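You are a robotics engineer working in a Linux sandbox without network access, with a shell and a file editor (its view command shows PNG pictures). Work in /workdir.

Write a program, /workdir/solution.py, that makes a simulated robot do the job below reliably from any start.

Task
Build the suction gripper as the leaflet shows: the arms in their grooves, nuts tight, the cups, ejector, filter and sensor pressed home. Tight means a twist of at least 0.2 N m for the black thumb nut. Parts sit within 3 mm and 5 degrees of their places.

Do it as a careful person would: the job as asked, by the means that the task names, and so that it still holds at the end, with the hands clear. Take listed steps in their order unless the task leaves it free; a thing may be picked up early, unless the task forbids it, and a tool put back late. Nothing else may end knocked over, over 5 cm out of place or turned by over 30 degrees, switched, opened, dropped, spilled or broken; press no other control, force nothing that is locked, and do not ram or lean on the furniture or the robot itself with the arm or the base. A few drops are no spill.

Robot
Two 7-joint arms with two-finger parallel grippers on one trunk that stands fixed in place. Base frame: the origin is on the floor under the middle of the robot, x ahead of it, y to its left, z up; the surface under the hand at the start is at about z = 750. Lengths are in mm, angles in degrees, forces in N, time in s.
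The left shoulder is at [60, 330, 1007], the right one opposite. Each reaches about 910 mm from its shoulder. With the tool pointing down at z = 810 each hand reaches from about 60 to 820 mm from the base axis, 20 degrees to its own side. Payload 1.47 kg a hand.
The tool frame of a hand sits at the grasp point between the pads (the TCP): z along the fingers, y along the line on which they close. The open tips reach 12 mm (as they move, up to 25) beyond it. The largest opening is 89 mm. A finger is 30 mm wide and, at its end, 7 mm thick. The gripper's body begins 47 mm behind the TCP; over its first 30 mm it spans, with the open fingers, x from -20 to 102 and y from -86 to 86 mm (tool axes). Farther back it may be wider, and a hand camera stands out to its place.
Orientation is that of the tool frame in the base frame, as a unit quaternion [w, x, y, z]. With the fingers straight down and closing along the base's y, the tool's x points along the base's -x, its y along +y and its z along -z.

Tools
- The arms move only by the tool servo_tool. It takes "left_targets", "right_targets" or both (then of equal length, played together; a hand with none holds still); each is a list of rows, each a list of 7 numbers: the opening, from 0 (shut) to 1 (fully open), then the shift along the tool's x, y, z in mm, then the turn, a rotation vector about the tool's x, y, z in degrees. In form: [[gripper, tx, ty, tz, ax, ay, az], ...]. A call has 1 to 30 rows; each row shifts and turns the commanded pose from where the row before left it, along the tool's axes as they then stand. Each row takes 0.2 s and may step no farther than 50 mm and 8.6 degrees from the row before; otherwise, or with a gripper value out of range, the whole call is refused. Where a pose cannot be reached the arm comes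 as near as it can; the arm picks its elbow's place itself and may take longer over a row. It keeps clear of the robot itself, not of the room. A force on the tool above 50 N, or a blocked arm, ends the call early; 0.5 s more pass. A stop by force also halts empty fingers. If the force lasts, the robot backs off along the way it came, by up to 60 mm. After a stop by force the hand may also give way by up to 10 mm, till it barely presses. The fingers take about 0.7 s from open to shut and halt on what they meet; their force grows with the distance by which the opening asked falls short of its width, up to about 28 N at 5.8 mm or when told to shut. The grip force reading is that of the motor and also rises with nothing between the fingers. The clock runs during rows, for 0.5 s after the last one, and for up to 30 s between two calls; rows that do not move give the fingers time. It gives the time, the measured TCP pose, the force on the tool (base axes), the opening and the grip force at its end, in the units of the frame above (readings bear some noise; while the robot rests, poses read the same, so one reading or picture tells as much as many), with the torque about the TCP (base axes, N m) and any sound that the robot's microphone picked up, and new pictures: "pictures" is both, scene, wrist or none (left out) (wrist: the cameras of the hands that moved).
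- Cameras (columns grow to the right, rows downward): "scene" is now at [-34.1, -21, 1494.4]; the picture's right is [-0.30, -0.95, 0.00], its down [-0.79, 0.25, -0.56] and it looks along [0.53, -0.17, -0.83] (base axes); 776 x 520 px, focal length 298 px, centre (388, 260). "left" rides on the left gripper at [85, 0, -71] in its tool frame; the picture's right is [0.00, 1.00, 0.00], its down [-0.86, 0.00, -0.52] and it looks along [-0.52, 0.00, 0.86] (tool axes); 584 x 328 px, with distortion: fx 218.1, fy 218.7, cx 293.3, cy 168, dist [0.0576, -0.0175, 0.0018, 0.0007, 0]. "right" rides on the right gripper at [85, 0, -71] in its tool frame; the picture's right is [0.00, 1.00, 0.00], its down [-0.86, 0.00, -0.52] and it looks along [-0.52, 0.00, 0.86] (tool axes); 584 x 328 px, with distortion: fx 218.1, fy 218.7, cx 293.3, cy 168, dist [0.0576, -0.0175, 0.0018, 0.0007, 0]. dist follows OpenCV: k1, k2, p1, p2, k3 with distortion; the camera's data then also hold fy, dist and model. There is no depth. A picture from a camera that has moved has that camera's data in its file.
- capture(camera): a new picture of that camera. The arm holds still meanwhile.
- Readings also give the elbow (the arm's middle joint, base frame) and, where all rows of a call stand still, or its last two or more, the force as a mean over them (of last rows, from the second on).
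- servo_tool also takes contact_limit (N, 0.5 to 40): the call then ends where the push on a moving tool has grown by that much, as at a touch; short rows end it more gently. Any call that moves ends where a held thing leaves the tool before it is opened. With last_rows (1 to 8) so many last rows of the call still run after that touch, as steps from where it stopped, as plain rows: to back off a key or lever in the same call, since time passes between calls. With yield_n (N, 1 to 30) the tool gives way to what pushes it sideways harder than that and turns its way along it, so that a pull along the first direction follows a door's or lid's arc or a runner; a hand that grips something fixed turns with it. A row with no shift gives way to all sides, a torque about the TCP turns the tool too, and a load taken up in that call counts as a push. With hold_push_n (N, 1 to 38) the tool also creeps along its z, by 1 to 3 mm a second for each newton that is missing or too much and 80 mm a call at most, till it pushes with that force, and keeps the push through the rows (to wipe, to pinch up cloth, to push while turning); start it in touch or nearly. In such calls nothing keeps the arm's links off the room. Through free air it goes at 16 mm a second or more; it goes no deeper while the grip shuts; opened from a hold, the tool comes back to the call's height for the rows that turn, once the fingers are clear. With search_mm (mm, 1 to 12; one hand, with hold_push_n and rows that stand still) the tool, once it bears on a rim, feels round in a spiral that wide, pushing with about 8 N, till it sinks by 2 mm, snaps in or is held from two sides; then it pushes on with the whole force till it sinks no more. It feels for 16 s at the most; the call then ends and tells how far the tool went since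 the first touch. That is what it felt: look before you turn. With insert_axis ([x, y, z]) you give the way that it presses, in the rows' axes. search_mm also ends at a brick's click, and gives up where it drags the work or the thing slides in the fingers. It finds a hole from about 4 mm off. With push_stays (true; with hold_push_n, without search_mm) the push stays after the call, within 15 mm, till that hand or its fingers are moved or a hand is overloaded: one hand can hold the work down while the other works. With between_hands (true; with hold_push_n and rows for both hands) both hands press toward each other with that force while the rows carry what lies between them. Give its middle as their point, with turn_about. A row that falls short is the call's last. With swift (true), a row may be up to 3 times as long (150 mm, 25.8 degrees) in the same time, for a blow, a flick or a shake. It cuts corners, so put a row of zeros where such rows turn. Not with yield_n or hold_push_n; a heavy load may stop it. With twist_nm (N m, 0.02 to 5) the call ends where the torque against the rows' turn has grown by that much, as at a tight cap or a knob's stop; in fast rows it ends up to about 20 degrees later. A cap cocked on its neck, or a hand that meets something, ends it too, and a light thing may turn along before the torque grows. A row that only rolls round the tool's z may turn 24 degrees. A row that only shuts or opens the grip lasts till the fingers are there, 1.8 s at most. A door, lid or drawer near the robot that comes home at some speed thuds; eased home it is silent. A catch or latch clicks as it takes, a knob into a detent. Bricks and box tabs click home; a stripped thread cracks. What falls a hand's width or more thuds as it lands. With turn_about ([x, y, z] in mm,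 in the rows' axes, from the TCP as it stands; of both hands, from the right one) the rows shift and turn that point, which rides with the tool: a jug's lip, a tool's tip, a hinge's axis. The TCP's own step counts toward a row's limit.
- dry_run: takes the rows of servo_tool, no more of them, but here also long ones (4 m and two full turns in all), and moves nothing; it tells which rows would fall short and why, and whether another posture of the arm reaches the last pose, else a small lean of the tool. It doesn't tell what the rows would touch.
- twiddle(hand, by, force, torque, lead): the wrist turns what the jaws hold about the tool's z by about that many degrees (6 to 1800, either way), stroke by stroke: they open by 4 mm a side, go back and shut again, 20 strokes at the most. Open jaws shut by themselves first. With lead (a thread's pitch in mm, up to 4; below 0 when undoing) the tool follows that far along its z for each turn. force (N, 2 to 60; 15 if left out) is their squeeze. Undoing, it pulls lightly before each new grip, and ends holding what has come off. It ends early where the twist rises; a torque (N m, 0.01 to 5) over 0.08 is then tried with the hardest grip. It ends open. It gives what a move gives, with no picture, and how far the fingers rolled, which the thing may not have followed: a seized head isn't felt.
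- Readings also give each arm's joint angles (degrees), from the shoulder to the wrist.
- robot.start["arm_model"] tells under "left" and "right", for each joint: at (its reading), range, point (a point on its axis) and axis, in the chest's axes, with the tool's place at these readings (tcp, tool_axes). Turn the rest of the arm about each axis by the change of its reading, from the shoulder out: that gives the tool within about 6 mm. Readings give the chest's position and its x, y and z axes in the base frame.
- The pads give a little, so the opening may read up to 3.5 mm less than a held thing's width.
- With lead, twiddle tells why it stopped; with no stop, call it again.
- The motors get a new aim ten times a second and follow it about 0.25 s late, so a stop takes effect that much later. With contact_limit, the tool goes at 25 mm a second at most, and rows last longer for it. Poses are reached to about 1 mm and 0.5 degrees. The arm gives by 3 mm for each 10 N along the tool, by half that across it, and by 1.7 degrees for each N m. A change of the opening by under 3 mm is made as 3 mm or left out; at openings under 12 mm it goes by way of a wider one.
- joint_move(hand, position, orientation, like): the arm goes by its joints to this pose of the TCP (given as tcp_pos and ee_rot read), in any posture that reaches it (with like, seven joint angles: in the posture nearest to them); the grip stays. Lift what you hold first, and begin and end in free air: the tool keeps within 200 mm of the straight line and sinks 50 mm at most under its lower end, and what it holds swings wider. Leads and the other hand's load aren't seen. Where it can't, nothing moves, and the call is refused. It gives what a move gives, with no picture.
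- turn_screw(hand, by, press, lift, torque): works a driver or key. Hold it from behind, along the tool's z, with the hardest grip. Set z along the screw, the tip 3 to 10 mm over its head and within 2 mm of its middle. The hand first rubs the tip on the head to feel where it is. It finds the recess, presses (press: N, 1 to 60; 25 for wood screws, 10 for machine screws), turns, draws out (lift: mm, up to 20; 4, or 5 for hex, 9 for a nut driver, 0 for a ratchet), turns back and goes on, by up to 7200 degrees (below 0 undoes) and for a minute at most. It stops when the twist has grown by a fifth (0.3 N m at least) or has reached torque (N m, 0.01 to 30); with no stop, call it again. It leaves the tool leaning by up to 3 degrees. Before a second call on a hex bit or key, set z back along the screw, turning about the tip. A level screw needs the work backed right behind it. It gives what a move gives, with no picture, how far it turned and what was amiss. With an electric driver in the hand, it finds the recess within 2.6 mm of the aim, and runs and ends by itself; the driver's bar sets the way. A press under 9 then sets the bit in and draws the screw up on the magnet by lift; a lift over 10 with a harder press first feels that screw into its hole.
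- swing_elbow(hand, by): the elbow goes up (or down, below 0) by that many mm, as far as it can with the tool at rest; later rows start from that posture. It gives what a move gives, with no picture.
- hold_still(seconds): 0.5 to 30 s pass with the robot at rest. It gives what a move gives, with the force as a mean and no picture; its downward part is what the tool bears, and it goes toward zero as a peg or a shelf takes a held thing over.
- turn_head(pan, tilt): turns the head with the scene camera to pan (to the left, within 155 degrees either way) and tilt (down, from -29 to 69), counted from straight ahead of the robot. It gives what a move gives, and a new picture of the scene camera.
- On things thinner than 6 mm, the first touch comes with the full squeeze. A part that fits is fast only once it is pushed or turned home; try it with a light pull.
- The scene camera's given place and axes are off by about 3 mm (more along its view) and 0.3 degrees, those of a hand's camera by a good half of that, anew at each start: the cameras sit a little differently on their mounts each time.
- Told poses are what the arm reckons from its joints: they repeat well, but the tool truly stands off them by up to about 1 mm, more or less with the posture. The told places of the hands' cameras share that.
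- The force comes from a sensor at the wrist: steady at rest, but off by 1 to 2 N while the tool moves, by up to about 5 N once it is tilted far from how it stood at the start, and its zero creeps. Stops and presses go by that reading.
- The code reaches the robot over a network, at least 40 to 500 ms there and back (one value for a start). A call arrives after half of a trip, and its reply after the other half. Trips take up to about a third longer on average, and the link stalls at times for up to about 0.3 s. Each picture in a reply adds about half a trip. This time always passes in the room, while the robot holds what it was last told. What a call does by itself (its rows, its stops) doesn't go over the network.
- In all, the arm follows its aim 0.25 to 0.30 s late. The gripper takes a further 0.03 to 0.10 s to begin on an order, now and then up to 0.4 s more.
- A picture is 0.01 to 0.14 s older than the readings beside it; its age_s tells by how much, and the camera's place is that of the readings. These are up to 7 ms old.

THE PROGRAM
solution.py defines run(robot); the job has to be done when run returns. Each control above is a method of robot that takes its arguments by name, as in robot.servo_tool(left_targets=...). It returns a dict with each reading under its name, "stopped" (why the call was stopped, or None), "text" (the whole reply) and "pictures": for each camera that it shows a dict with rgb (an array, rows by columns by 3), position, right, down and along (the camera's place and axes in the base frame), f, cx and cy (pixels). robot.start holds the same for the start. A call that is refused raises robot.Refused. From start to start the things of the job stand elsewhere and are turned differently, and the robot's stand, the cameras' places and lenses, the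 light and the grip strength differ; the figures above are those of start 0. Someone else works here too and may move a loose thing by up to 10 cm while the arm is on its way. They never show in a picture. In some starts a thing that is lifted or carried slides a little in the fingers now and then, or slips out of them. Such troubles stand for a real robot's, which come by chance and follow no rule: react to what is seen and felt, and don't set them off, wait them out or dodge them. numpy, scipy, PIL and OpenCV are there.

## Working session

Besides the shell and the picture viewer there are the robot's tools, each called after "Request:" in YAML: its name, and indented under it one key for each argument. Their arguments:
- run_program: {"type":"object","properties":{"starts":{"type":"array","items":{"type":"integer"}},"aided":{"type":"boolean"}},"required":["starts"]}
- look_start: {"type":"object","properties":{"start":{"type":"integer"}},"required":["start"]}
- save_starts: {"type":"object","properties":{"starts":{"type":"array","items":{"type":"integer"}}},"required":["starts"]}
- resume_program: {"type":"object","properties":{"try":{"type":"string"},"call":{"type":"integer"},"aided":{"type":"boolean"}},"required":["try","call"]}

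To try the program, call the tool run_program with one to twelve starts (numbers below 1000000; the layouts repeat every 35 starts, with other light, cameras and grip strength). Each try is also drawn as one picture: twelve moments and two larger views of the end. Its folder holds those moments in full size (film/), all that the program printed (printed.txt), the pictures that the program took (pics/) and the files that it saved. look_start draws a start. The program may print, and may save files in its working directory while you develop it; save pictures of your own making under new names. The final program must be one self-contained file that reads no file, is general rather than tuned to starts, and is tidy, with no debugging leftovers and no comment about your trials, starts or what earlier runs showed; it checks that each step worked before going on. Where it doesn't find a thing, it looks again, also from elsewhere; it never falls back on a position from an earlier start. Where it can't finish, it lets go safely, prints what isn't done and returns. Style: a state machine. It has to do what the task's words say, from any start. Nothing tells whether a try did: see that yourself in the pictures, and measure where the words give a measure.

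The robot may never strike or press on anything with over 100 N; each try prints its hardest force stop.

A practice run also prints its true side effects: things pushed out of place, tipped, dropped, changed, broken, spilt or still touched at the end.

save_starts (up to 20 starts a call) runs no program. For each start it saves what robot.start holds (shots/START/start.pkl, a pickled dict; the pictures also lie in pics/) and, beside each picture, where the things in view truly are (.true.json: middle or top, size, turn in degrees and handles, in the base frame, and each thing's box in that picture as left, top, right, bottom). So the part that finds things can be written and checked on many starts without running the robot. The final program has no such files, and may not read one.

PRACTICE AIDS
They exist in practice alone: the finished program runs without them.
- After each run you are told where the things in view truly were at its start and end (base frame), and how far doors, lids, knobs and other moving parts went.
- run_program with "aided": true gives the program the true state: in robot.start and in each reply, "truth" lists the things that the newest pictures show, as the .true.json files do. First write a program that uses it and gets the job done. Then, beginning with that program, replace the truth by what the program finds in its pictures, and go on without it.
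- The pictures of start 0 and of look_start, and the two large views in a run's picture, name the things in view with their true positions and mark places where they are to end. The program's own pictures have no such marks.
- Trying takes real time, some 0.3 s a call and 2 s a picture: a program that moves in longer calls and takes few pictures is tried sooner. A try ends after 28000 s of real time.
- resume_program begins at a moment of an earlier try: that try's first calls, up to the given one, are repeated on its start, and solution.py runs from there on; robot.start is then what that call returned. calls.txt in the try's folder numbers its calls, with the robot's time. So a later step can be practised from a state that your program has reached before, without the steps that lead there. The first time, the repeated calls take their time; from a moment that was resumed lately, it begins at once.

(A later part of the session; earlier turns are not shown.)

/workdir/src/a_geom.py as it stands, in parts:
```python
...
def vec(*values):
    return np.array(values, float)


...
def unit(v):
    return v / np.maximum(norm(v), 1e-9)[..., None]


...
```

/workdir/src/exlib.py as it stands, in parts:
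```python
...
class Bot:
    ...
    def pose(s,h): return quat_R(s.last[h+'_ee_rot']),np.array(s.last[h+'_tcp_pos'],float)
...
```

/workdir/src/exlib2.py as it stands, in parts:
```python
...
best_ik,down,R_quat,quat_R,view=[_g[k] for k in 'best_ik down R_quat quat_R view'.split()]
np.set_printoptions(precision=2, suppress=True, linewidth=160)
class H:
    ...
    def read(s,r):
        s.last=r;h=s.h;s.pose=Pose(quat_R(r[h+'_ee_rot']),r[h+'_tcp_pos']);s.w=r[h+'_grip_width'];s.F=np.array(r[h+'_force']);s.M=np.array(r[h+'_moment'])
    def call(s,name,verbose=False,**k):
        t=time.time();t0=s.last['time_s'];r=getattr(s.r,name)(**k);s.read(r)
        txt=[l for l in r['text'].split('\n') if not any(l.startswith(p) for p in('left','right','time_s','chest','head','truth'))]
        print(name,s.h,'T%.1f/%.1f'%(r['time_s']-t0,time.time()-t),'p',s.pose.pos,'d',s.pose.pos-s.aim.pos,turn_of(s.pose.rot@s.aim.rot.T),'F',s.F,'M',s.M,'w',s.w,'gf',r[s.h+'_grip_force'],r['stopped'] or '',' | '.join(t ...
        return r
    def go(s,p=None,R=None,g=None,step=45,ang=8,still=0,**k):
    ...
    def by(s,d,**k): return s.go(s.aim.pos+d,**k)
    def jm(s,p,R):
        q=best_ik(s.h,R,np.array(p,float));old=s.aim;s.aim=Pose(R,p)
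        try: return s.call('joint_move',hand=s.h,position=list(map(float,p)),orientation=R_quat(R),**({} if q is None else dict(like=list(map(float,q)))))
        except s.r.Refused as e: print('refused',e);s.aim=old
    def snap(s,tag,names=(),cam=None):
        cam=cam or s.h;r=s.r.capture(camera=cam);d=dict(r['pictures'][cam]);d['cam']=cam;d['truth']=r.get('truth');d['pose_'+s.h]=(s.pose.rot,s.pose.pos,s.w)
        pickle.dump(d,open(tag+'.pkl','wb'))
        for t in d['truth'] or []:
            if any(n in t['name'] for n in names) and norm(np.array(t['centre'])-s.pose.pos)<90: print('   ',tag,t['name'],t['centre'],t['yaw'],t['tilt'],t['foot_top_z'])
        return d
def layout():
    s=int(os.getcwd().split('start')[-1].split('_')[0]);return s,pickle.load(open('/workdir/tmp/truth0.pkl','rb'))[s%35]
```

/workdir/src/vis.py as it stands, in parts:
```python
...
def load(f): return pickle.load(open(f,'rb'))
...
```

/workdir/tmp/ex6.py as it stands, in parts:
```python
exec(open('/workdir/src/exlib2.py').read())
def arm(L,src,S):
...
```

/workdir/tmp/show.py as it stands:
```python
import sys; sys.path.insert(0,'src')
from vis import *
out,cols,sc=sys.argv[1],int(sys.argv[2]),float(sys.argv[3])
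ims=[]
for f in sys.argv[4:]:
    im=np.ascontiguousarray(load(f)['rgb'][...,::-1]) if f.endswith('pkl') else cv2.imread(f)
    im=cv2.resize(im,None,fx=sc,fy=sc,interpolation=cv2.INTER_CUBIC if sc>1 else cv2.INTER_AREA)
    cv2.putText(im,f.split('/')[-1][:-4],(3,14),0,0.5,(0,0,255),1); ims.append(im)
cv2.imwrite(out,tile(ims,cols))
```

```bash
cd /workdir; f(){ grep -v "^$" runs/009_start$1/printed.txt | sed 's/stopped in row \([0-9]*\).*/STOP\1/; s/servo_tool [a-z]* //; s/ M \[[^]]*\]//; s/  */ /g; s/\] \[[^]]*\] F/] F/' | cut -c1-170; }; f 61 | sed -n '/cup1held/,/depth free/p'; echo ====166; f 166 | sed -n '1,/sensorheld2/p' | grep -v "^T.*gf 0\.[01] *$"; echo ===201; f 201 | sed -n '1,/filterfree/p'; grep -A6 "^joints\|sensorheld2" runs/009_start166/printed.txt | head -3 | cut -c1-400
```

```text
 cup1held blue bellows cup [664.0, -291.0, 914.0] -50.0 1 [898.0, 931.0]
 expect bottom [ 664. -291. 898.]
T3.7/5.2 p [561.7 42.9 933.2] d [-0.3 0.9 -0.3] F [-0.2 0.5 -0.1] w 25.5 gf 3.7 
T1.3/3.6 p [562.1 42. 914.8] d [0.1 0. 0.3] F [-0.1 0.4 0.4] w 28.3 gf 10.4 
 depth over [0.1 0. 6.3]
 cup1over blue bellows cup [561.0, 42.0, 892.0] -50.0 1 [876.0, 908.0]
T4.7/9.2 p [562.2 42.4 905.9] d [ 0.2 0.4 11.4] F [0.2 1. 0.8] w 29.1 gf 15.5 STOP13
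 depth touch [ 0.2 0.4 -2.6]
 cup1touch blue bellows cup [562.0, 42.0, 884.0] -50.0 1 [867.0, 900.0]
T3.9/8.1 p [562.4 42.3 905.6] d [ 0.2 -0.1 7.7] F [0.1 1.1 2.1] w 29.1 gf 16.1 STOP11
 depth push [ 0.4 0.3 -2.9]
 cup1push blue bellows cup [562.0, 42.0, 883.0] -50.0 0 [867.0, 899.0]
T2.7/4.6 p [561.9 41.8 904.7] d [-0.5 -0.5 -0.9] F [-0.1 0.3 0.1] w 43.9 gf 0.0 
T1.7/2.2 p [562.1 42.4 965.3] d [-0.3 0.1 -0.3] F [-0.3 0.4 0.2] w 43.9 gf 0.1 
 depth free [ 0.1 0.4 56.8]
====166
joint_move right T6.0/7.5 p [ 299.8 -349.8 1050.3] d [-0.2 0.2 0.3] F [ 0. 0.3 -0.2] w 88.7 gf 0.0 
joint_move left T12.0/8.3 p [ 299.7 350.1 1049.7] d [-0.3 0.1 -0.3] F [-0.2 0.1 -0.4] w 88.7 gf 0.0 
joint_move right T9.3/4.7 p [ 504.4 -121.2 918.1] d [ 0.22 -0.02 0.11] F [-0.2 -0.1 -0.2] w 88.7 gf 0.0 
T1.5/2.7 p [ 503.6 -121.4 787.9] d [-0.58 -0.22 -0.09] F [-0.1 0.1 0.2] w 21.8 gf 28.0 
T2.0/3.3 p [ 503.6 -121.5 958.7] d [-0.58 -0.32 0.71] F [ 0.1 0. -0.5] w 21.8 gf 28.2 
 filterheld white filter [521.0, -120.0, 940.0] -76.0 89 [928.0, 952.0]
T6.0/9.9 p [ 530.7 -270.4 919.7] d [-0.31 -0.4 1.34] F [ 0.2 0.1 -0.1] w 21.8 gf 28.5 
T1.7/3.2 p [ 531. -270. 817.] d [-0.01 0. 0.64] F [-0.2 0. -0.4] w 21.8 gf 28.3 
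 filtersockover white filter [549.0, -269.0, 798.0] 177.0 1 [777.0, 820.0]
[ 550. -270. 770.]
T4.3/8.2 p [ 531.3 -270.6 800.1] d [ 0.29 -0.6 5.74] F [ 0.3 -0.4 0.9] w 21.8 gf 27.4 STOP15
 depth [ 0.29 -0.6 -8.26]
T6.0/7.1 p [ 549.5 -268.9 889.6] d [-0.5 1.1 -0.4] F [-0.6 -0.1 -0.6] w 40.5 gf 0.2 
T1.3/2.4 p [ 549.4 -269.9 797. ] d [-0.6 0.1 -1. ] F [-0.1 -0.4 -0.1] w 22.1 gf 28.3 
T1.7/4.4 p [ 549.1 -269.2 937.6] d [-0.9 0.8 -0.4] F [-0.4 0.1 -0.2] w 22.1 gf 28.1 
 filterheld2 white filter [550.0, -269.0, 922.0] 177.0 0 [901.0, 944.0]
T2.7/4.1 p [613.1 -12.6 912.2] d [-0.9 1.4 -1.2] F [ 0. -0.3 -0.4] w 22.1 gf 28.1 
T1.1/2.2 p [613.4 -12.6 880. ] d [-0.6 1.4 0.6] F [-0.2 0.4 -0.1] w 22.1 gf 28.7 
 depth over [-0.6 1.4 6.6]
 filterover white filter [613.0, -14.0, 862.0] 177.0 0 [841.0, 884.0]
T3.2/8.2 p [613.9 -13.4 872.6] d [-0.1 0.6 13.2] F [ 0.4 -0.1 0.3] w 22.1 gf 27.7 STOP9
 depth touch [-0.1 0.6 -0.8]
 filtertouch white filter [614.0, -14.0, 857.0] 177.0 0 [835.0, 879.0]
T8.8/26.4 p [614.6 -13.4 867.8] d [ 0.7 0. -4.8] F [ 0.5 -0.9 0.5] w 22.1 gf 27.9 STOP4
 depth search [ 0.6 0.6 -5.6]
 filtersearch white filter [614.0, -14.0, 853.0] 177.0 1 [831.0, 874.0]
T7.4/21.4 p [614.5 -13.3 862.9] d [-0.1 0.1 17.1] F [0.1 0.1 0.9] w 22.1 gf 28.2 STOP30
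 depth push [ 0.5 0.7 -10.5]
 filterpush white filter [614.0, -14.0, 848.0] 177.0 1 [826.0, 869.0]
 depth free [ 0.9 0.3 49.4]
 filterfree white filter [614.0, -14.0, 848.0] 177.0 1 [826.0, 869.0]
T2.2/2.2 p [613.9 -13.9 907.7] d [-0.1 0.1 -0.7] F [-0.4 -0.1 -0.3] w 0.0 gf 22.4 
T2.7/4.8 p [614.3 -13.7 893.6] d [ 0.3 0.3 15.2] F [-0.5 0.1 0.8] w 0.0 gf 22.7 STOP9
 press touch [0.3 0.3 0.2]
T6.4/18.3 p [614.7 -13.5 893.6] d [ 0.4 0.2 22. ] F [ 0. -0.4 0.4] w 0.0 gf 22.4 STOP27
 pressed [0.7 0.5 0.2]
T1.3/3.6 p [615.4 -14.2 952.7] d [ 0.7 -0.7 -0.9] F [-0.4 -0.5 -0.6] w 43.9 gf 0.2 
 depth end [ 1.4 -0.2 79.3]
joint_move right T4.3/4.3 p [ 418.3 -228.7 909.7] d [-0.82 0.95 -0.29] F [ 0. 0.3 -0.2] w 43.9 gf 0.1 
T1.5/2.2 p [ 419. -229.5 780. ] d [-0.12 0.15 0.01] F [-0.4 -0.1 0.1] w 24.1 gf 27.8 
T1.7/2.9 p [ 418.7 -229. 950.2] d [-0.42 0.65 0.21] F [-0.2 0. -0.3] w 24.1 gf 27.9 
 sensorheld green vacuum sensor [441.0, -225.0, 933.0] -77.0 90 [920.0, 945.0]
T5.8/9.5 p [ 531.6 -270.1 919.8] d [-0.41 -0.1 0.44] F [ 0.1 0. -0.1] w 24.1 gf 27.3 
T1.6/3.3 p [ 532.4 -269.8 817.8] d [0.39 0.2 0.44] F [-0.2 0.5 -0.4] w 24.1 gf 27.9 
 sensorsockover green vacuum sensor [549.0, -269.0, 795.0] 178.0 0 [778.0, 812.0]
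[ 550. -270. 770.]
T4.6/8.7 p [ 532.6 -269.8 799.9] d [0.59 0.2 4.54] F [-0.4 -0.1 0.4] w 24.1 gf 27.8 STOP15
 depth [ 0.59 0.2 -9.46]
T4.3/7.5 p [ 547.6 -262.3 808.4] d [-2.4 7.7 10.4] F [-0.6 -2. 1.2] w 40.1 gf 1.5 STOP3
T1.5/4.6 p [ 546.9 -266. 810.7] d [-0.7 -3.7 2.3] F [-3.2 -8.3 5.6] w 26.9 gf 27.5 
T2.4/5.8 p [ 547.4 -262.7 947.7] d [-0.2 -0.4 -0.7] F [-0.2 -0.2 -0.5] w 26.5 gf 27.9 
 sensorheld2 green vacuum sensor [553.0, -263.0, 915.0] -180.0 13 [895.0, 935.0]
===201
joint_move right T5.7/6.5 p [ 299.9 -349.8 1050. ] d [-0.1 0.2 0. ] F [0.2 0. 0.1] w 88.8 gf 0.2 
joint_move left T11.5/7.0 p [ 300.2 349.8 1049.7] d [ 0.2 -0.2 -0.3] F [0. 0. 0.2] w 88.8 gf 0.0 
joint_move right T9.1/4.3 p [ 502.3 -121.3 916.2] d [ 0.06 0.01 -0.25] F [0.8 0.3 0. ] w 88.8 gf 0.1 
T1.2/1.4 p [ 502.9 -121. 811.7] d [0.66 0.31 0.25] F [ 1. 0.1 -0.2] w 40.5 gf 0.0 
T1.7/1.9 p [ 502.2 -121.4 786. ] d [-0.04 -0.09 -0.45] F [0.9 0.4 0.3] w 40.5 gf 0.0 
T1.3/2.4 p [ 502.3 -121.4 786. ] d [ 0.06 -0.09 -0.45] F [0.8 0.4 0.1] w 21.6 gf 27.7 
T1.5/2.7 p [ 502.4 -121.5 957.3] d [ 0.16 -0.19 0.85] F [1.2 0.3 0. ] w 21.6 gf 27.7 
 filterheld white filter [522.0, -121.0, 941.0] -78.0 89 [928.0, 953.0]
T5.6/9.1 p [536.5 -14.2 945.8] d [-0.05 -0.2 0.1 ] F [0.8 0.1 0.1] w 21.6 gf 27.9 
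T1.1/2.4 p [596.4 -13.7 926.2] d [-0.15 0.3 0.5 ] F [0.8 0.8 0.6] w 21.6 gf 27.8 
T1.1/2.1 p [596.3 -14.1 881.1] d [-0.25 -0.1 -0.6 ] F [ 0.8 -0.1 0.4] w 21.6 gf 28.3 
 depth over [-0.25 -0.1 5.4 ]
 filterover white filter [613.0, -13.0, 862.0] 175.0 2 [840.0, 884.0]
T2.8/6.6 p [597. -14.2 876.1] d [ 0.45 -0.2 14.4 ] F [0.7 0.2 0.1] w 21.6 gf 27.3 STOP10
 depth touch [ 0.45 -0.2 0.4 ]
 filtertouch white filter [613.0, -13.0, 857.0] 175.0 2 [835.0, 879.0]
T17.5/52.9 p [595.6 -14.6 870.1] d [-1.4 -0.4 -6. ] F [ 1.2 -0.2 9.8] w 21.6 gf 28.1 the right tool went since the first touch: [-1.2, -0.2, -4.4]
 depth search [-0.95 -0.6 -5.6 ]
 filtersearch white filter [613.0, -14.0, 852.0] 174.0 3 [830.0, 874.0]
T6.9/20.2 p [598.1 -13.9 864.6] d [ 2.5 0.7 16.5] F [-5.6 -5.2 31.2] w 21.6 gf 27.7 heard: snap
 depth push [ 1.55 0.1 -11.1 ]
 filterpush white filter [614.0, -14.0, 847.0] 175.0 1 [826.0, 869.0]
T2.1/5.3 p [598.1 -13.9 864.7] d [ 2.5 0.7 16.6] F [0.8 0.6 0.6] w 44.4 gf 0.2 
T1.3/1.6 p [594.6 -15.5 900. ] d [-1. -0.9 -8.1] F [1. 0.5 0.6] w 44.4 gf 0.1 
 depth free [-1.95 -1.5 24.3 ]
 filterfree white filter [614.0, -14.0, 848.0] 174.0 1 [826.0, 869.0]
    sensorheld2 green vacuum sensor [553.0, -263.0, 915.0] -180.0 13 [895.0, 935.0]
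servo_tool right T2.4/3.4 p [ 549.2 -260.   947.1] d [ -90.8 -134.    33.7] [ 1.17 -0.02  0.33] F [-0.3 -0.4 -0.4] M [ 0.04 -0.06 -0.01] w 26.5 gf 28.2  
servo_tool right T1.1/1.8 p [ 549.7 -259.7  914.6] d [ -90.3 -133.7   35.2] [ 1.24 -0.28  0.43] F [-0.6  0.   0.1] M [-0.02 -0.09 -0.02] w 26.5 gf 27.9  
```

```bash
cd /workdir
grep -c snap runs/009_start*/printed.txt; grep -n "snap" runs/009_start{96,166}/printed.txt | cut -c1-60,150-400; grep -n "" runs/009_start166/calls.txt | sed -n 56,62p;  grep -n "" runs/009_start61/calls.txt | sed -n 22,34p;  grep -n "" runs/009_start131/calls.txt | sed -n '22,30p;58,64p'; python tmp/show.py tmp/g.png 3 1 runs/009_start96/cup2{touch,search,end}.pkl runs/009_start61/cup1{over,push,free}.pkl runs/009_start201/{filterheld,filterover,sensorend}.pkl
```

```text
runs/009_start131/printed.txt:0
runs/009_start166/printed.txt:1
runs/009_start201/printed.txt:2
runs/009_start26/printed.txt:0
runs/009_start61/printed.txt:0
runs/009_start96/printed.txt:1
runs/009_start96/printed.txt:44:servo_tool right T6.7/16.7 p0.15 -0.01] w 34.7 gf 28.1  heard: snap
runs/009_start166/printed.txt:32:servo_tool right T7.4/21.4 07  0.  ] w 22.1 gf 28.2 stopped in row 30 (right hand): the force on the tool changed by as much as was asked; the commanded pose now lies on the row's line, as far along as the tool got heard: snap | stopped in row 30 (right hand): the force on the 
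56:56 131.4 s servo_tool
57:57 132.5 s servo_tool
58:58 132.9 s capture
59:59 138.0 s servo_tool
60:60 138.3 s capture
61:61 151.4 s servo_tool
62:62 151.8 s capture
22:22 199.8 s servo_tool
23:23 201.3 s servo_tool
24:24 201.8 s capture
25:25 207.9 s joint_move
26:26 211.4 s joint_move
27:27 213.8 s servo_tool
28:28 216.9 s servo_tool
29:29 219.0 s servo_tool
30:30 221.0 s servo_tool
31:31 221.6 s capture
32:32 224.7 s servo_tool
33:33 226.0 s servo_tool
34:34 226.6 s capture
22:22 188.7 s servo_tool
23:23 189.9 s servo_tool
24:24 190.1 s capture
25:25 195.6 s joint_move
26:26 198.7 s joint_move
27:27 199.9 s servo_tool
28:28 201.8 s servo_tool
29:29 202.9 s servo_tool
30:30 204.4 s servo_tool
58:58 252.3 s servo_tool
59:59 252.5 s capture
60:60 253.7 s servo_tool
61:61 254.8 s servo_tool
62:62 254.9 s capture
63:63 256.2 s servo_tool
64:64 259.9 s servo_tool
```

View /workdir/tmp/g.png

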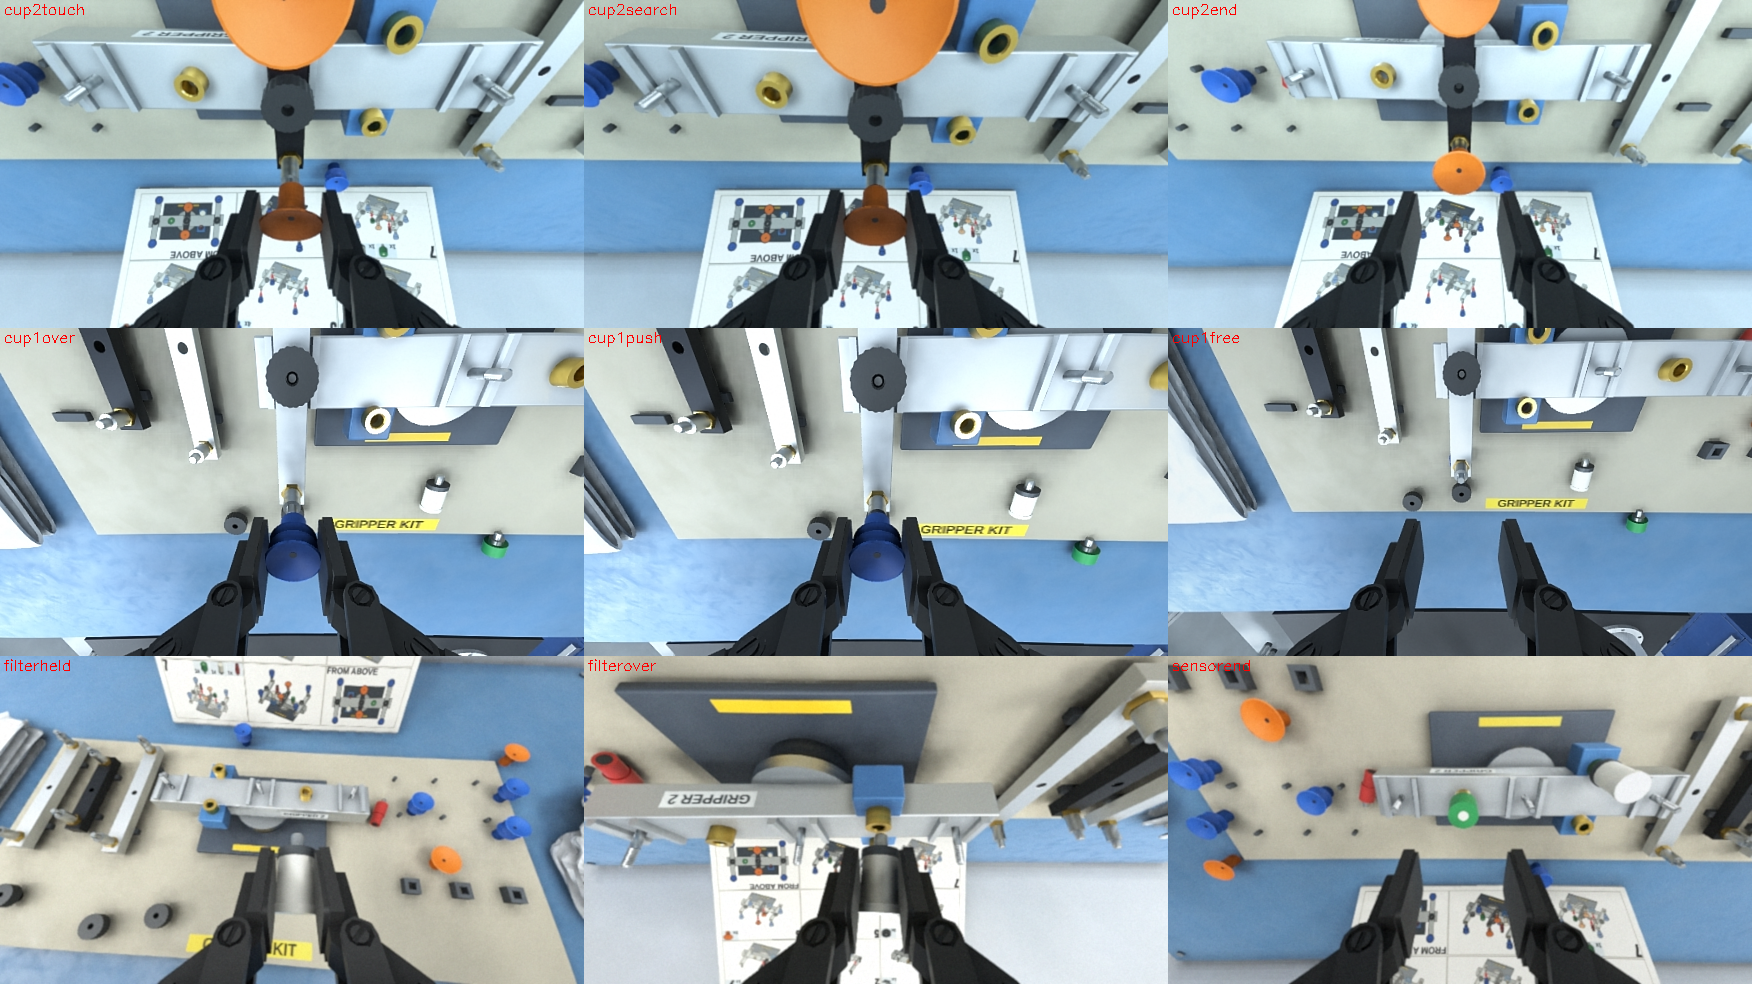

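```bash
cd /workdir; python - <<'E'
import pickle,re
A=pickle.load(open('tmp/truth0.pkl','rb'))
for k in (17,):
  for t in A[k]: print(k,t['name'],t['centre'],t.get('yaw'),t.get('tilt'))
s=open('src/exlib2.py').read()
s=s.replace("np.set_printoptions","_log=open('log.txt','w');import builtins\ndef print(*a,**k): builtins.print(*a,file=_log,flush=True)\nnp.set_printoptions")
s=s.replace("r['stopped'] or '',' | '.join(txt)[:420] if verbose or r['stopped'] or 'sound' in r['text'] else ''","' | '.join(txt).replace('the force on the tool changed by as much as was asked; the commanded pose now lies on the row\\'s line, as far along as the tool got','TOUCH')[:420]")
s=s.replace("'M',s.M,","").replace("print(name,s.h,","print(name[:5],s.h[0],")
open('src/exlib2.py','w').write(s)
E
grep -n "print(name" src/exlib2.py
```

```text
17 long silver arm [655.0, 200.0, 788.0] -90.0 0
17 short black arm [733.0, 155.0, 784.0] -96.0 6
17 long silver arm [541.0, 16.0, 780.0] -180.0 0
17 black thumb nut [291.0, 40.0, 759.0] -157.0 0
17 blue bellows cup [793.0, -23.0, 766.0] -30.0 0
17 blue bellows cup [610.0, -346.0, 774.0] -17.0 0
17 black thumb nut [367.0, -139.0, 759.0] -118.0 0
17 orange flat cup [660.0, -395.0, 770.0] 179.0 0
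17 orange flat cup [775.0, -507.0, 762.0] 75.0 0
17 black thumb nut [478.0, 2.0, 767.0] -93.0 0
17 blue bellows cup [564.0, -488.0, 774.0] -19.0 0
17 blue bellows cup [689.0, -474.0, 774.0] 89.0 0
17 red ejector [733.0, -226.0, 767.0] 47.0 90
17 white filter [475.0, -109.0, 769.0] 100.0 90
17 green vacuum sensor [428.0, -207.0, 762.0] -141.0 90
17 gripper body [640.0, -120.0, 805.0] -90.0 0
16:        print(name[:5],s.h[0],'T%.1f/%.1f'%(r['time_s']-t0,time.time()-t),'p',s.pose.pos,'d',s.pose.pos-s.aim.pos,turn_of(s.pose.rot@s.aim.rot.T),'F',s.F,'w',s.w,'gf',r[s.h+'_grip_force'],' | '.join(txt).replace('the force on the tool changed by as much as was asked; the commanded pose now lies on the row\'s line, as far along as the tool got','TOUCH')[:420],flush=True)
```

```bash
cd /workdir; cat > tmp/ex7.py <<'E'
exec(open('/workdir/src/exlib2.py').read())
def cup(h,src,dst,tipz,tag,name,comp,off,al=0,az=180,g=0):
    R=down(az,al);tip=lambda p:p+[0,0,tipz]-R[:,2]*24.5
    h.jm(tip(src)+[0,0,150],R);h.go(tip(src)+[0,0,30],g=.5);h.go(tip(src),contact_limit=5);h.go(g=g);h.by([0,0,160]);h.snap(tag+'held',[name])
    zero=tip(dst)+off;h.go(zero+[0,0,140]);h.go(zero+[0,0,25])
    st=lambda t:(print('  depth',t,h.pose.pos-zero),h.snap(tag+t,[name]))
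    h.go(zero+[0,0,6]);st('over');h.by([0,0,-16],contact_limit=3,step=1);st('touch')
    out=unit((zero-[60,-330,0])*[1,1,0])
    r=h.by(vec(0,0,-20)-out*20*comp,contact_limit=30,step=.7);st('push')
    if not r['stopped']: h.go(h.pose.pos+[0,0,0]+(h.aim.pos-h.pose.pos)*0);h.aim=h.aim
    h.by([0,0,8],contact_limit=6,step=.5);st('pull')
    h.go(g=.5);h.by([0,0,60]);st('free')
def run(robot):
    s,A=layout();L=H(robot,'left');h=H(robot,'right');v=(s-17)//35
    L.jm([300,350,1050],down(-60))
    off=[(0,0,0),(1.3,0,0),(0,1.3,0),(-1.5,-1,0)][v]
    cup(h,vec(610,-346,758),vec(541,-62,803),14,'c1','blue',0,off,az=180)
    cup(h,vec(689,-474,758),vec(541,94,803),14,'c2','blue',.09,off,al=[0,0,20,35][v],az=[120,180,0,0][v])
    if v==0:
        h.jm([684,-70,914],down(0,15));print(h.last['right_joint angles']);h.by([0,0,50]);print(h.last['right_joint angles']);h.go([690,-70,926],down(0,0));print(h.last['text'])
        h.jm([550,-270,900],down(0,45));print(h.last['right_joint angles']);h.go([550,-270,900],down(180,0));print(h.last['text']);h.go([640,-126,930],down(180,0));print(h.last['text'])
    if v==1:
        for i,(az,el,d,y) in enumerate([(0,40,330,-120),(-20,35,300,-200),(15,45,300,-150)]):
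            p,R=view([880,y,860],d,az,el);h.jm(p,R);h.snap(f'leaf{i}')
        for i,(az,el,d) in enumerate([(180,80,260),(90,60,260)]):
            p,R=view([655,138,760],d,az,el)
            if i==0: h.jm([300,-350,1050],down(60))
            L.jm(p,R);L.snap(f'rest{i}')
E
cp tmp/ex7.py solution.py
```

```text
(no output)
```

Request:
run_program:
  starts: [17,52,87,122]
  aided: true

```text
start 17: the program ran to its end; ended at 94 s after 47 calls; force stops 0; side effects: none; picture: runs/010_start17/film.png
truly, at the start (base frame, mm): long silver arm middle [655.0, 200.0, 788.0], turned -90.0 degrees; short black arm middle [733.0, 155.0, 784.0], turned -96.0 degrees; long silver arm middle [541.0, 16.0, 780.0], turned -180.0 degrees; black thumb nut middle [291.0, 40.0, 759.0], turned -157.0 degrees; blue bellows cup middle [793.0, -23.0, 766.0], turned -30.0 degrees; blue bellows cup middle [610.0, -346.0, 774.0], turned -17.0 degrees; black thumb nut middle [367.0, -139.0, 759.0], turned -118.0 degrees; orange flat cup middle [660.0, -395.0, 770.0], turned 179.0 degrees; orange flat cup middle [775.0, -507.0, 762.0], turned 75.0 degrees; black thumb nut middle [478.0, 2.0, 767.0], turned -93.0 degrees; blue bellows cup middle [564.0, -488.0, 774.0], turned -19.0 degrees; blue bellows cup middle [689.0, -474.0, 774.0], turned 89.0 degrees; red ejector middle [733.0, -226.0, 767.0], turned 47.0 degrees; white filter middle [475.0, -109.0, 769.0], turned 100.0 degrees; green vacuum sensor middle [428.0, -207.0, 762.0], turned -141.0 degrees; gripper body middle [640.0, -120.0, 805.0], turned -90.0 degrees
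truly, at the end (base frame, mm): long silver arm middle [655.0, 200.0, 788.0], turned -90.0 degrees; short black arm middle [733.0, 155.0, 784.0], turned -96.0 degrees; long silver arm middle [540.0, 15.0, 780.0], turned -179.0 degrees; black thumb nut middle [291.0, 40.0, 759.0], turned -157.0 degrees; blue bellows cup middle [793.0, -23.0, 766.0], turned -30.0 degrees; blue bellows cup middle [542.0, -62.0, 810.0], turned -16.0 degrees; black thumb nut middle [367.0, -139.0, 759.0], turned -118.0 degrees; orange flat cup middle [660.0, -395.0, 770.0], turned 179.0 degrees; orange flat cup middle [775.0, -507.0, 762.0], turned 75.0 degrees; black thumb nut middle [478.0, 2.0, 767.0], turned -93.0 degrees; blue bellows cup middle [564.0, -488.0, 774.0], turned -19.0 degrees; blue bellows cup middle [539.0, 94.0, 811.0], turned 89.0 degrees; red ejector middle [735.0, -228.0, 767.0], turned -42.0 degrees; white filter middle [473.0, -110.0, 769.0], turned -171.0 degrees; green vacuum sensor middle [428.0, -207.0, 762.0], turned -141.0 degrees; gripper body middle [640.0, -120.0, 805.0], turned -90.0 degrees

start 52: the program ran to its end; ended at 91 s after 52 calls; force stops 0; side effects: none; picture: runs/010_start52/film.png
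truly, at the start (base frame, mm): long silver arm middle [655.0, 200.0, 788.0], turned -90.0 degrees; short black arm middle [733.0, 155.0, 784.0], turned -96.0 degrees; long silver arm middle [541.0, 16.0, 780.0], turned -180.0 degrees; black thumb nut middle [291.0, 40.0, 759.0], turned -157.0 degrees; blue bellows cup middle [793.0, -23.0, 766.0], turned -30.0 degrees; blue bellows cup middle [610.0, -346.0, 774.0], turned -17.0 degrees; black thumb nut middle [367.0, -139.0, 759.0], turned -118.0 degrees; orange flat cup middle [660.0, -395.0, 770.0], turned 179.0 degrees; orange flat cup middle [775.0, -507.0, 762.0], turned 75.0 degrees; black thumb nut middle [478.0, 2.0, 767.0], turned -93.0 degrees; blue bellows cup middle [564.0, -488.0, 774.0], turned -19.0 degrees; blue bellows cup middle [689.0, -474.0, 774.0], turned 89.0 degrees; red ejector middle [733.0, -226.0, 767.0], turned 47.0 degrees; white filter middle [475.0, -109.0, 769.0], turned 100.0 degrees; green vacuum sensor middle [428.0, -207.0, 762.0], turned -141.0 degrees
truly, at the end (base frame, mm): long silver arm middle [655.0, 200.0, 788.0], turned -90.0 degrees; short black arm middle [733.0, 155.0, 784.0], turned -96.0 degrees; long silver arm middle [545.0, 19.0, 780.0], turned 180.0 degrees; black thumb nut middle [291.0, 40.0, 759.0], turned -157.0 degrees; blue bellows cup middle [793.0, -23.0, 766.0], turned -30.0 degrees; blue bellows cup middle [546.0, -59.0, 810.0], turned -16.0 degrees; black thumb nut middle [367.0, -139.0, 759.0], turned -118.0 degrees; orange flat cup middle [660.0, -395.0, 770.0], turned 179.0 degrees; orange flat cup middle [775.0, -507.0, 762.0], turned 75.0 degrees; black thumb nut middle [478.0, 2.0, 767.0], turned -93.0 degrees; blue bellows cup middle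 [564.0, -488.0, 774.0], turned -19.0 degrees; blue bellows cup middle [546.0, 96.0, 811.0], turned 87.0 degrees; red ejector middle [736.0, -228.0, 767.0], turned -42.0 degrees; white filter middle [473.0, -110.0, 769.0], turned -171.0 degrees; green vacuum sensor middle [428.0, -207.0, 762.0], turned -141.0 degrees; gripper body middle [640.0, -120.0, 805.0], turned -90.0 degrees

start 87: the program ran to its end; ended at 69 s after 41 calls; force stops 0; side effects: none; picture: runs/010_start87/film.png
truly, at the start (base frame, mm): long silver arm middle [655.0, 200.0, 788.0], turned -90.0 degrees; short black arm middle [733.0, 155.0, 784.0], turned -96.0 degrees; long silver arm middle [541.0, 16.0, 780.0], turned -180.0 degrees; black thumb nut middle [291.0, 40.0, 759.0], turned -157.0 degrees; blue bellows cup middle [793.0, -23.0, 766.0], turned -30.0 degrees; blue bellows cup middle [610.0, -346.0, 774.0], turned -17.0 degrees; black thumb nut middle [367.0, -139.0, 759.0], turned -118.0 degrees; orange flat cup middle [660.0, -395.0, 770.0], turned 179.0 degrees; orange flat cup middle [775.0, -507.0, 762.0], turned 75.0 degrees; black thumb nut middle [478.0, 2.0, 767.0], turned -93.0 degrees; blue bellows cup middle [564.0, -488.0, 774.0], turned -19.0 degrees; blue bellows cup middle [689.0, -474.0, 774.0], turned 89.0 degrees; red ejector middle [733.0, -226.0, 767.0], turned 47.0 degrees; white filter middle [475.0, -109.0, 769.0], turned 100.0 degrees; green vacuum sensor middle [428.0, -207.0, 762.0], turned -141.0 degrees; gripper body middle [640.0, -120.0, 805.0], turned -90.0 degrees
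truly, at the end (base frame, mm): long silver arm middle [655.0, 200.0, 788.0], turned -90.0 degrees; short black arm middle [733.0, 155.0, 784.0], turned -96.0 degrees; long silver arm middle [553.0, -39.0, 780.0], turned -177.0 degrees; black thumb nut middle [291.0, 40.0, 759.0], turned -157.0 degrees; blue bellows cup middle [793.0, -23.0, 766.0], turned -30.0 degrees; blue bellows cup middle [557.0, -118.0, 810.0], turned -16.0 degrees; black thumb nut middle [367.0, -139.0, 759.0], turned -118.0 degrees; orange flat cup middle [660.0, -395.0, 770.0], turned 179.0 degrees; orange flat cup middle [775.0, -507.0, 762.0], turned 75.0 degrees; black thumb nut middle [478.0, 2.0, 767.0], turned -93.0 degrees; blue bellows cup middle [564.0, -488.0, 774.0], turned -19.0 degrees; blue bellows cup middle [581.0, -67.0, 786.0], turned 89.0 degrees; red ejector middle [735.0, -228.0, 767.0], turned -42.0 degrees; white filter middle [473.0, -110.0, 769.0], turned -171.0 degrees; green vacuum sensor middle [428.0, -207.0, 762.0], turned -141.0 degrees; gripper body middle [640.0, -120.0, 805.0], turned -90.0 degrees

start 122: the program ran to its end; ended at 73 s after 41 calls; force stops 0; side effects: none; picture: runs/010_start122/film.png
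truly, at the start (base frame, mm): long silver arm middle [655.0, 200.0, 788.0], turned -90.0 degrees; short black arm middle [733.0, 155.0, 784.0], turned -96.0 degrees; long silver arm middle [541.0, 16.0, 780.0], turned -180.0 degrees; black thumb nut middle [291.0, 40.0, 759.0], turned -157.0 degrees; blue bellows cup middle [793.0, -23.0, 766.0], turned -30.0 degrees; blue bellows cup middle [610.0, -346.0, 774.0], turned -17.0 degrees; black thumb nut middle [367.0, -139.0, 759.0], turned -118.0 degrees; orange flat cup middle [660.0, -395.0, 770.0], turned 179.0 degrees; orange flat cup middle [775.0, -507.0, 762.0], turned 75.0 degrees; black thumb nut middle [478.0, 2.0, 767.0], turned -93.0 degrees; blue bellows cup middle [564.0, -488.0, 774.0], turned -19.0 degrees; blue bellows cup middle [689.0, -474.0, 774.0], turned 89.0 degrees; red ejector middle [733.0, -226.0, 767.0], turned 47.0 degrees; white filter middle [475.0, -109.0, 769.0], turned 100.0 degrees; green vacuum sensor middle [428.0, -207.0, 762.0], turned -141.0 degrees; white antistatic t-shirt middle [598.0, -621.0, 793.0], its own corners (two of the hem, then the upper outer ends) [[473.0, -627.0, 759.0], [618.0, -604.0, 752.0], [501.0, -726.0, 753.0], [516.0, -558.0, 751.0]], the middle of its top edge [725.0, -649.0, 763.0], 13% lying open
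truly, at the end (base frame, mm): long silver arm middle [655.0, 200.0, 788.0], turned -90.0 degrees; short black arm middle [733.0, 155.0, 784.0], turned -96.0 degrees; long silver arm middle [543.0, -28.0, 780.0], turned -171.0 degrees; black thumb nut middle [291.0, 40.0, 759.0], turned -157.0 degrees; blue bellows cup middle [793.0, -23.0, 766.0], turned -30.0 degrees; blue bellows cup middle [554.0, -106.0, 810.0], turned -4.0 degrees; black thumb nut middle [367.0, -139.0, 759.0], turned -118.0 degrees; orange flat cup middle [660.0, -395.0, 770.0], turned 179.0 degrees; orange flat cup middle [775.0, -507.0, 762.0], turned 75.0 degrees; black thumb nut middle [478.0, 2.0, 767.0], turned -93.0 degrees; blue bellows cup middle [564.0, -488.0, 774.0], turned -19.0 degrees; blue bellows cup middle [577.0, -53.0, 786.0], turned 89.0 degrees; red ejector middle [736.0, -228.0, 767.0], turned -42.0 degrees; white filter middle [473.0, -110.0, 769.0], turned -171.0 degrees; green vacuum sensor middle [428.0, -207.0, 762.0], turned -141.0 degrees; gripper body middle [640.0, -120.0, 805.0], turned -90.0 degrees
```

```bash
cd /workdir; for s in 17 52 87 122; do echo == $s; sed 's/  */ /g' runs/010_start$s/log.txt | grep -A1 -B1 "depth" | grep -v "^--" | sed 's/stopped in row//; s/(right hand)//; s/blue bellows cup//; s/servo r //' | cut -c1-190 | awk '/depth/{printf "%s ",$0;next}{print}' | grep -v "gf 0\.[0-2] *$" | cut -c1-200; done; sed -n '/c2free/,$p' runs/010_start17/log.txt | grep -v "^left\|^chest\|force\|moment\|^head" | cut -c1-600
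```

```text
== 17
T1.0/2.1 p [540.7 -61.5 848.3] d [-0.3 0.5 0.8] [ 0.11 -0. -0.23] F [ 0.5 -0.8 0.1] w 25.2 gf 27.9 
 depth over [-0.3 0.5 6.8]  c1over  [540.0, -62.0, 825.0] -17.0 3 [809.0, 842.0]
T3.4/8.3 p [541.2 -61.7 838.8] d [0.2 0.3 7.3] [ 0. 0.11 -0.23] F [ 0.2 -0.4 0.9] w 29.2 gf 27.9  12 : TOUCH
 depth touch [ 0.2 0.3 -2.7]  c1touch  [541.0, -61.0, 817.0] -17.0 2 [800.0, 834.0]
T7.0/17.0 p [543.7 -61.3 832.3] d [ 2.5 0.4 13.5] [ 0.23 -0.57 -0. ] F [-3.7 -4.2 20.7] w 29.2 gf 28.4 heard: snap
 depth push [ 2.7 0.7 -9.2]  c1push  [543.0, -61.0, 810.0] -17.0 3 [793.0, 827.0]
T4.0/10.0 p [542.7 -61.7 840.3] d [-1. -0.4 0. ] [0. 0. 0.] F [ 0. -0.1 -0.9] w 29.2 gf 27.7 
 depth pull [ 1.7 0.3 -1.2]  c1pull  [542.0, -61.0, 818.0] -17.0 4 [801.0, 836.0]
 depth free [ 2.2 0. 58.2]  c1free  [542.0, -63.0, 810.0] -16.0 4 [793.0, 827.0]
T1.8/4.9 p [540.8 94.1 847.9] d [-0.2 0.1 0.4] [ 0.06 0.1 -0. ] F [ 0. -0.1 -0.4] w 28.8 gf 27.7 
 depth over [-0.2 0.1 6.4]  c2over  [540.0, 94.0, 826.0] 89.0 2 [809.0, 842.0]
T2.9/7.8 p [541.1 93.2 840.6] d [ 0.1 -0.8 9.1] [-0.04 0.16 -0. ] F [-0.6 -1.2 0.2] w 29.2 gf 28.2  9 : TOUCH
 depth touch [ 0.1 -0.8 -0.9]  c2touch  [541.0, 93.0, 818.0] 89.0 4 [801.0, 835.0]
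T6.9/21.1 p [540.9 93.1 832.3] d [ 1.15 1.09 11.7 ] [ 0.48 -0.54 -0.1 ] F [-2.1 -4.1 16.3] w 29.2 gf 27.9 heard: snap
 depth push [-0.1 -0.9 -9.2]  c2push  [541.0, 93.0, 810.0] 89.0 3 [793.0, 827.0]
T3.9/12.4 p [539.4 92.7 839.7] d [-1.5 -0.4 -0.6] [ 0.16 0.04 -0. ] F [-0.1 -0.5 -1.2] w 29.2 gf 27.9 
 depth pull [-1.6 -1.3 -1.8]  c2pull  [539.0, 92.0, 818.0] 89.0 4 [801.0, 835.0]
 depth free [-2.2 -1.3 58.4]  c2free  [539.0, 94.0, 811.0] 89.0 5 [793.0, 828.0]
== 52
T0.8/2.5 p [542.5 -61.5 848.6] d [0.2 0.5 1.1] [ 0.23 -0. 0. ] F [-0.1 0.2 0.4] w 25.5 gf 28.5 
 depth over [0.2 0.5 7.1]  c1over  [542.0, -62.0, 825.0] -17.0 0 [809.0, 841.0]
T2.9/6.7 p [542.1 -61.9 839.7] d [-0.2 0.1 8.2] [0.11 0.11 0. ] F [-0.1 0.1 1. ] w 29.3 gf 27.6  11 : TOUCH
 depth touch [-0.2 0.1 -1.8]  c1touch  [541.0, -62.0, 817.0] -17.0 1 [801.0, 833.0]
T6.6/21.6 p [546.3 -61.2 833.1] d [ 4.2 0.7 13.4] [ 0.23 -0.8 -0.12] F [-2.7 -3.3 20. ] w 29.3 gf 28.4 heard: snap
 depth push [ 4. 0.8 -8.4]  c1push  [545.0, -61.0, 810.0] -16.0 6 [793.0, 828.0]
T3.8/9.8 p [545.9 -60.9 840.6] d [-0.4 0.3 -0.5] [-0. -0.11 -0. ] F [ 0. 0.5 -0.8] w 29.3 gf 27.3 
 depth pull [ 3.6 1.1 -0.9]  c1pull  [544.0, -61.0, 818.0] -16.0 6 [800.0, 836.0]
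T1.0/3.1 p [542.3 94.1 848.3] d [0. 0.1 0.8] [-0.11 0.11 -0.11] F [-0.1 0.1 0.1] w 27.4 gf 28.5 
 depth over [0. 0.1 6.8]  c2over  [542.0, 94.0, 825.0] 89.0 1 [809.0, 841.0]
T2.6/7.2 p [542.6 93.9 841.7] d [ 0.3 -0.1 10.2] [-0.11 0.11 -0.11] F [-0.1 -0.2 0.2] w 29.6 gf 27.9  10 : TOUCH
 depth touch [ 0.3 -0.1 0.2]  c2touch  [542.0, 94.0, 818.0] 89.0 3 [802.0, 835.0]
T6.6/18.2 p [545.3 94.1 833.2] d [ 4.05 1.39 11.5 ] [ 0.23 -0.69 -0.11] F [-1.6 -4.2 16. ] w 29.6 gf 28.1 heard: snap
 depth push [ 3. 0.1 -8.3]  c2push  [543.0, 94.0, 810.0] 89.0 7 [792.0, 828.0]
T3.8/11.2 p [546.7 95.5 840.5] d [ 1.4 1.4 -0.7] [-0. -0.11 0. ] F [ 0. -0.5 -1. ] w 29.6 gf 28.4 
 depth pull [ 4.4 1.5 -1. ]  c2pull  [545.0, 95.0, 818.0] 89.0 8 [800.0, 836.0]
 depth free [ 3.5 1. 59.4]  c2free  [546.0, 96.0, 811.0] 87.0 4 [793.0, 828.0]
== 87
T0.7/2.2 p [540.1 -60.4 848.3] d [-0.9 0.3 0.8] [ 0. 0. -0.23] F [-0.1 -0.1 -0.1] w 25.3 gf 28.9 
 depth over [-0.9 0.3 6.8]  c1over  [540.0, -60.0, 825.0] -17.0 1 [809.0, 842.0]
T2.7/7.8 p [541.1 -61.3 840.2] d [ 0.1 -0.6 8.7] [-0.23 0. -0.23] F [-0.6 -1.8 0.7] w 29.3 gf 28.0  10 : TOUCH
 depth touch [ 0.1 -0.6 -1.3]  c1touch  [541.0, -61.0, 818.0] -17.0 0 [802.0, 834.0]
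T6.5/15.9 p [543.8 -60. 832.5] d [ 2.7 1.3 12.3] [ 0.23 -0.69 0. ] F [-2.4 -5.1 18.8] w 29.3 gf 27.9 heard: snap
 depth push [ 2.8 0.7 -9. ]  c1push  [543.0, -61.0, 810.0] -17.0 4 [793.0, 827.0]
T3.8/9.7 p [543.3 -59.3 840.2] d [-0.5 0.7 -0.3] [ 0.23 -0. 0. ] F [ 0. 0.1 -1.2] w 29.3 gf 27.7 
 depth pull [ 2.3 1.4 -1.3]  c1pull  [542.0, -60.0, 818.0] -16.0 4 [800.0, 835.0]
T0.8/2.1 p [554. 13.5 842.6] d [ 21.38 -81.8 -3.42] [ 0.03 -0.04 0.47] F [-0.2 -0.1 -0.3] w 20.5 gf 27.7 
 depth over [ 21.38 -81.8 2.58]  c2over  [544.0, -61.0, 810.0] -15.0 3 [793.0, 827.0]
T3.9/7.0 p [553.8 13.4 826.8] d [ 21.18 -81.9 -3.22] [-0.1 -0.04 0.56] F [-0.3 -0.1 -0.1] w 20.5 gf 28.2 
 depth touch [ 21.18 -81.9 -13.22]  c2touch  [544.0, -61.0, 810.0] -15.0 3 [793.0, 827.0]
T6.4/11.5 p [551.8 13.5 808.6] d [ 20.52 -80.6 -1.42] [-0.1 -0.04 0.56] F [-0.4 0.1 -0.3] w 20.5 gf 28.2 
 depth push [ 19.18 -81.8 -31.42]  c2push  [544.0, -61.0, 810.0] -15.0 3 [793.0, 827.0]
T3.8/8.6 p [573.3 -66.6 815.3] d [ 21.5 -80.1 -1.3] [-0.1 -0.04 0.56] F [-0.1 0.1 -0.3] w 20.5 gf 27.9 
 depth pull [ 40.68 -161.9 -24.72]  c2pull  [558.0, -112.0, 810.0] -15.0 2 [794.0, 827.0]
 depth free [ 40.78 -163.2 35.38]  c2free  [557.0, -118.0, 810.0] -16.0 3 [793.0, 827.0]
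== 122
T1.0/2.5 p [539.2 -62.9 847.7] d [-0.3 0.1 0.2] [0. 0. 0.] F [-0.4 -0.3 0.1] w 19.9 gf 27.2 
 depth over [-0.3 0.1 6.2]  c1over  [539.0, -63.0, 828.0] -15.0 1 [812.0, 845.0]
T3.3/6.8 p [539.5 -63.3 837.6] d [ 0. -0.3 6.1] [0. 0. 0.] F [-0.6 -0.1 0.5] w 29.0 gf 28.0  12 : TOUCH
 depth touch [ 0. -0.3 -3.9]  c1touch  [540.0, -63.0, 819.0] -14.0 1 [803.0, 835.0]
T6.7/16.4 p [541.9 -61.9 828.6] d [ 2.4 1.4 11. ] [ 0.34 -0.46 0. ] F [-3.7 -2.1 17.6] w 29.0 gf 28.2 heard: snap
 depth push [ 2.4 1.1 -12.9]  c1push  [542.0, -62.0, 810.0] -14.0 1 [794.0, 826.0]
T3.8/11.9 p [541.4 -61.5 836.1] d [-0.5 0.4 -0.5] [0. 0. 0.] F [ 0. 0.2 -1.2] w 29.0 gf 27.8 
 depth pull [ 1.9 1.5 -5.4]  c1pull  [541.0, -62.0, 818.0] -14.0 1 [801.0, 834.0]
 depth free [ 1.9 0.6 54.8]  c1free  [541.0, -63.0, 810.0] -14.0 2 [794.0, 827.0]
T0.9/3.1 p [544.3 19.4 839.8] d [ 18.85 -73.6 -3.27] [0.02 0.2 1.09] F [-0.2 0.1 0.6] w 20.3 gf 27.5 
 depth over [ 18.85 -73.6 2.73]  c2over  [541.0, -63.0, 810.0] -14.0 2 [794.0, 827.0]
T4.0/8.4 p [543.8 19.4 824.2] d [ 18.35 -73.6 -2.87] [0.02 0.2 1.09] F [-0.2 0. 0.2] w 20.3 gf 27.2 
 depth touch [ 18.35 -73.6 -12.87]  c2touch  [541.0, -63.0, 810.0] -14.0 2 [794.0, 827.0]
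T6.7/13.6 p [542.9 19. 806.5] d [ 18.78 -72.79 -0.57] [0.02 0.09 1.09] F [-0.3 -0.2 2.3] w 20.3 gf 28.2 
 depth push [ 17.45 -74. -30.57]  c2push  [541.0, -64.0, 810.0] -14.0 2 [794.0, 827.0]
T3.9/10.3 p [562.8 -53.4 813.4] d [ 19.9 -72.4 -1.1] [0.02 0.2 1.09] F [-0.5 0. 0.1] w 20.3 gf 27.9 
 depth pull [ 37.35 -146.4 -23.67]  c2pull  [554.0, -101.0, 810.0] -5.0 1 [794.0, 826.0]
 depth free [ 37.05 -146.6 35.93]  c2free  [554.0, -106.0, 810.0] -4.0 4 [793.0, 827.0]
    c2free blue bellows cup [539.0, 94.0, 811.0] 89.0 5 [793.0, 828.0]
joint r T6.4/8.8 p [683.9 -69.7 914.1] d [-0.1  0.3  0.1] [ 0.   -0.06  0.  ] F [0.1 0.  0.5] w 44.3 gf 0.0 
[22.2, 33.2, 2.7, 84.2, -10.0, 49.4, -150.1]
servo r T1.2/2.5 p [684.2 -69.7 964.5] d [0.2 0.3 0.5] [ 0.   -0.06  0.  ] F [-0.3  0.1  0.1] w 44.3 gf 0.0 
[21.8, 31.0, 3.5, 79.3, -9.6, 56.4, -151.0]
servo r T1.3/1.8 p [690.1 -70.  925.6] d [ 0.1  0.  -0.4] [-0.11  0.    0.11] F [-0.3  0.  -0.4] w 44.3 gf 0.1 
time_s: 83.3
right_tcp_pos: [690.1, -70.0, 925.6]
right_ee_rot: [0.0, -0.001, 1.0, -0.001]
right_grip_width: 44.3
right_joint angles: [19.7, 48.8, 5.7, 52.1, -4.4, 79.3, -155.8]
right_elbow: [297.9, -239.0, 1160.1]
right joints allow a turn about the tool's z of: [350.0, -20.0]
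joint r T3.3/5.0 p [ 549.8 -270.   900.4] d [-0.2  0.   0.4] [ 0.04 -0.03 -0.11] F [-0.3  0.5  0.9] w 44.3 gf 0.1 
[-91.3, 29.2, 95.0, 142.7, -112.1, 25.0, -84.5]
servo r T5.6/8.8 p [ 549.6 -267.1  900.2] d [-0.4  2.9  0.2] [-0.34 -0.11 -0.8 ] F [ 0.3 -0.2  0. ] w 44.3 gf 0.0 
time_s: 92.2
right_tcp_pos: [549.6, -267.1, 900.2]
right_ee_rot: [0.003, 1.0, -0.007, 0.001]
right_grip_width: 44.3
right_joint angles: [10.9, 38.5, -6.0, 73.7, -176.3, -67.9, -174.4]
right_elbow: [280.0, -293.0, 1203.8]
right joints allow a turn about the tool's z of: [360.0, 0.0]
servo r T1.5/3.0 p [ 597.2 -193.5  915.8] d [-42.8 -67.5 -14.2] [ 0.11 -0.23 -0.34] F [ 0.3 -0.6 -0.3] w 44.3 gf 0.1 
time_s: 93.7
right_tcp_pos: [597.2, -193.5, 915.8]
right_ee_rot: [-0.001, 1.0, -0.003, 0.002]
right_grip_width: 44.3
right_joint angles: [15.3, 64.2, -6.1, 26.2, -174.4, -89.5, -167.1]
right_elbow: [337.9, -259.9, 1087.2]
right hand out of reach, approached as far as the arm can: row 3 (row 3: the arm is stretched; short by 38.0 mm and 0.0 degrees)
right joints allow a turn about the tool's z of: [360.0, 0.0]
```

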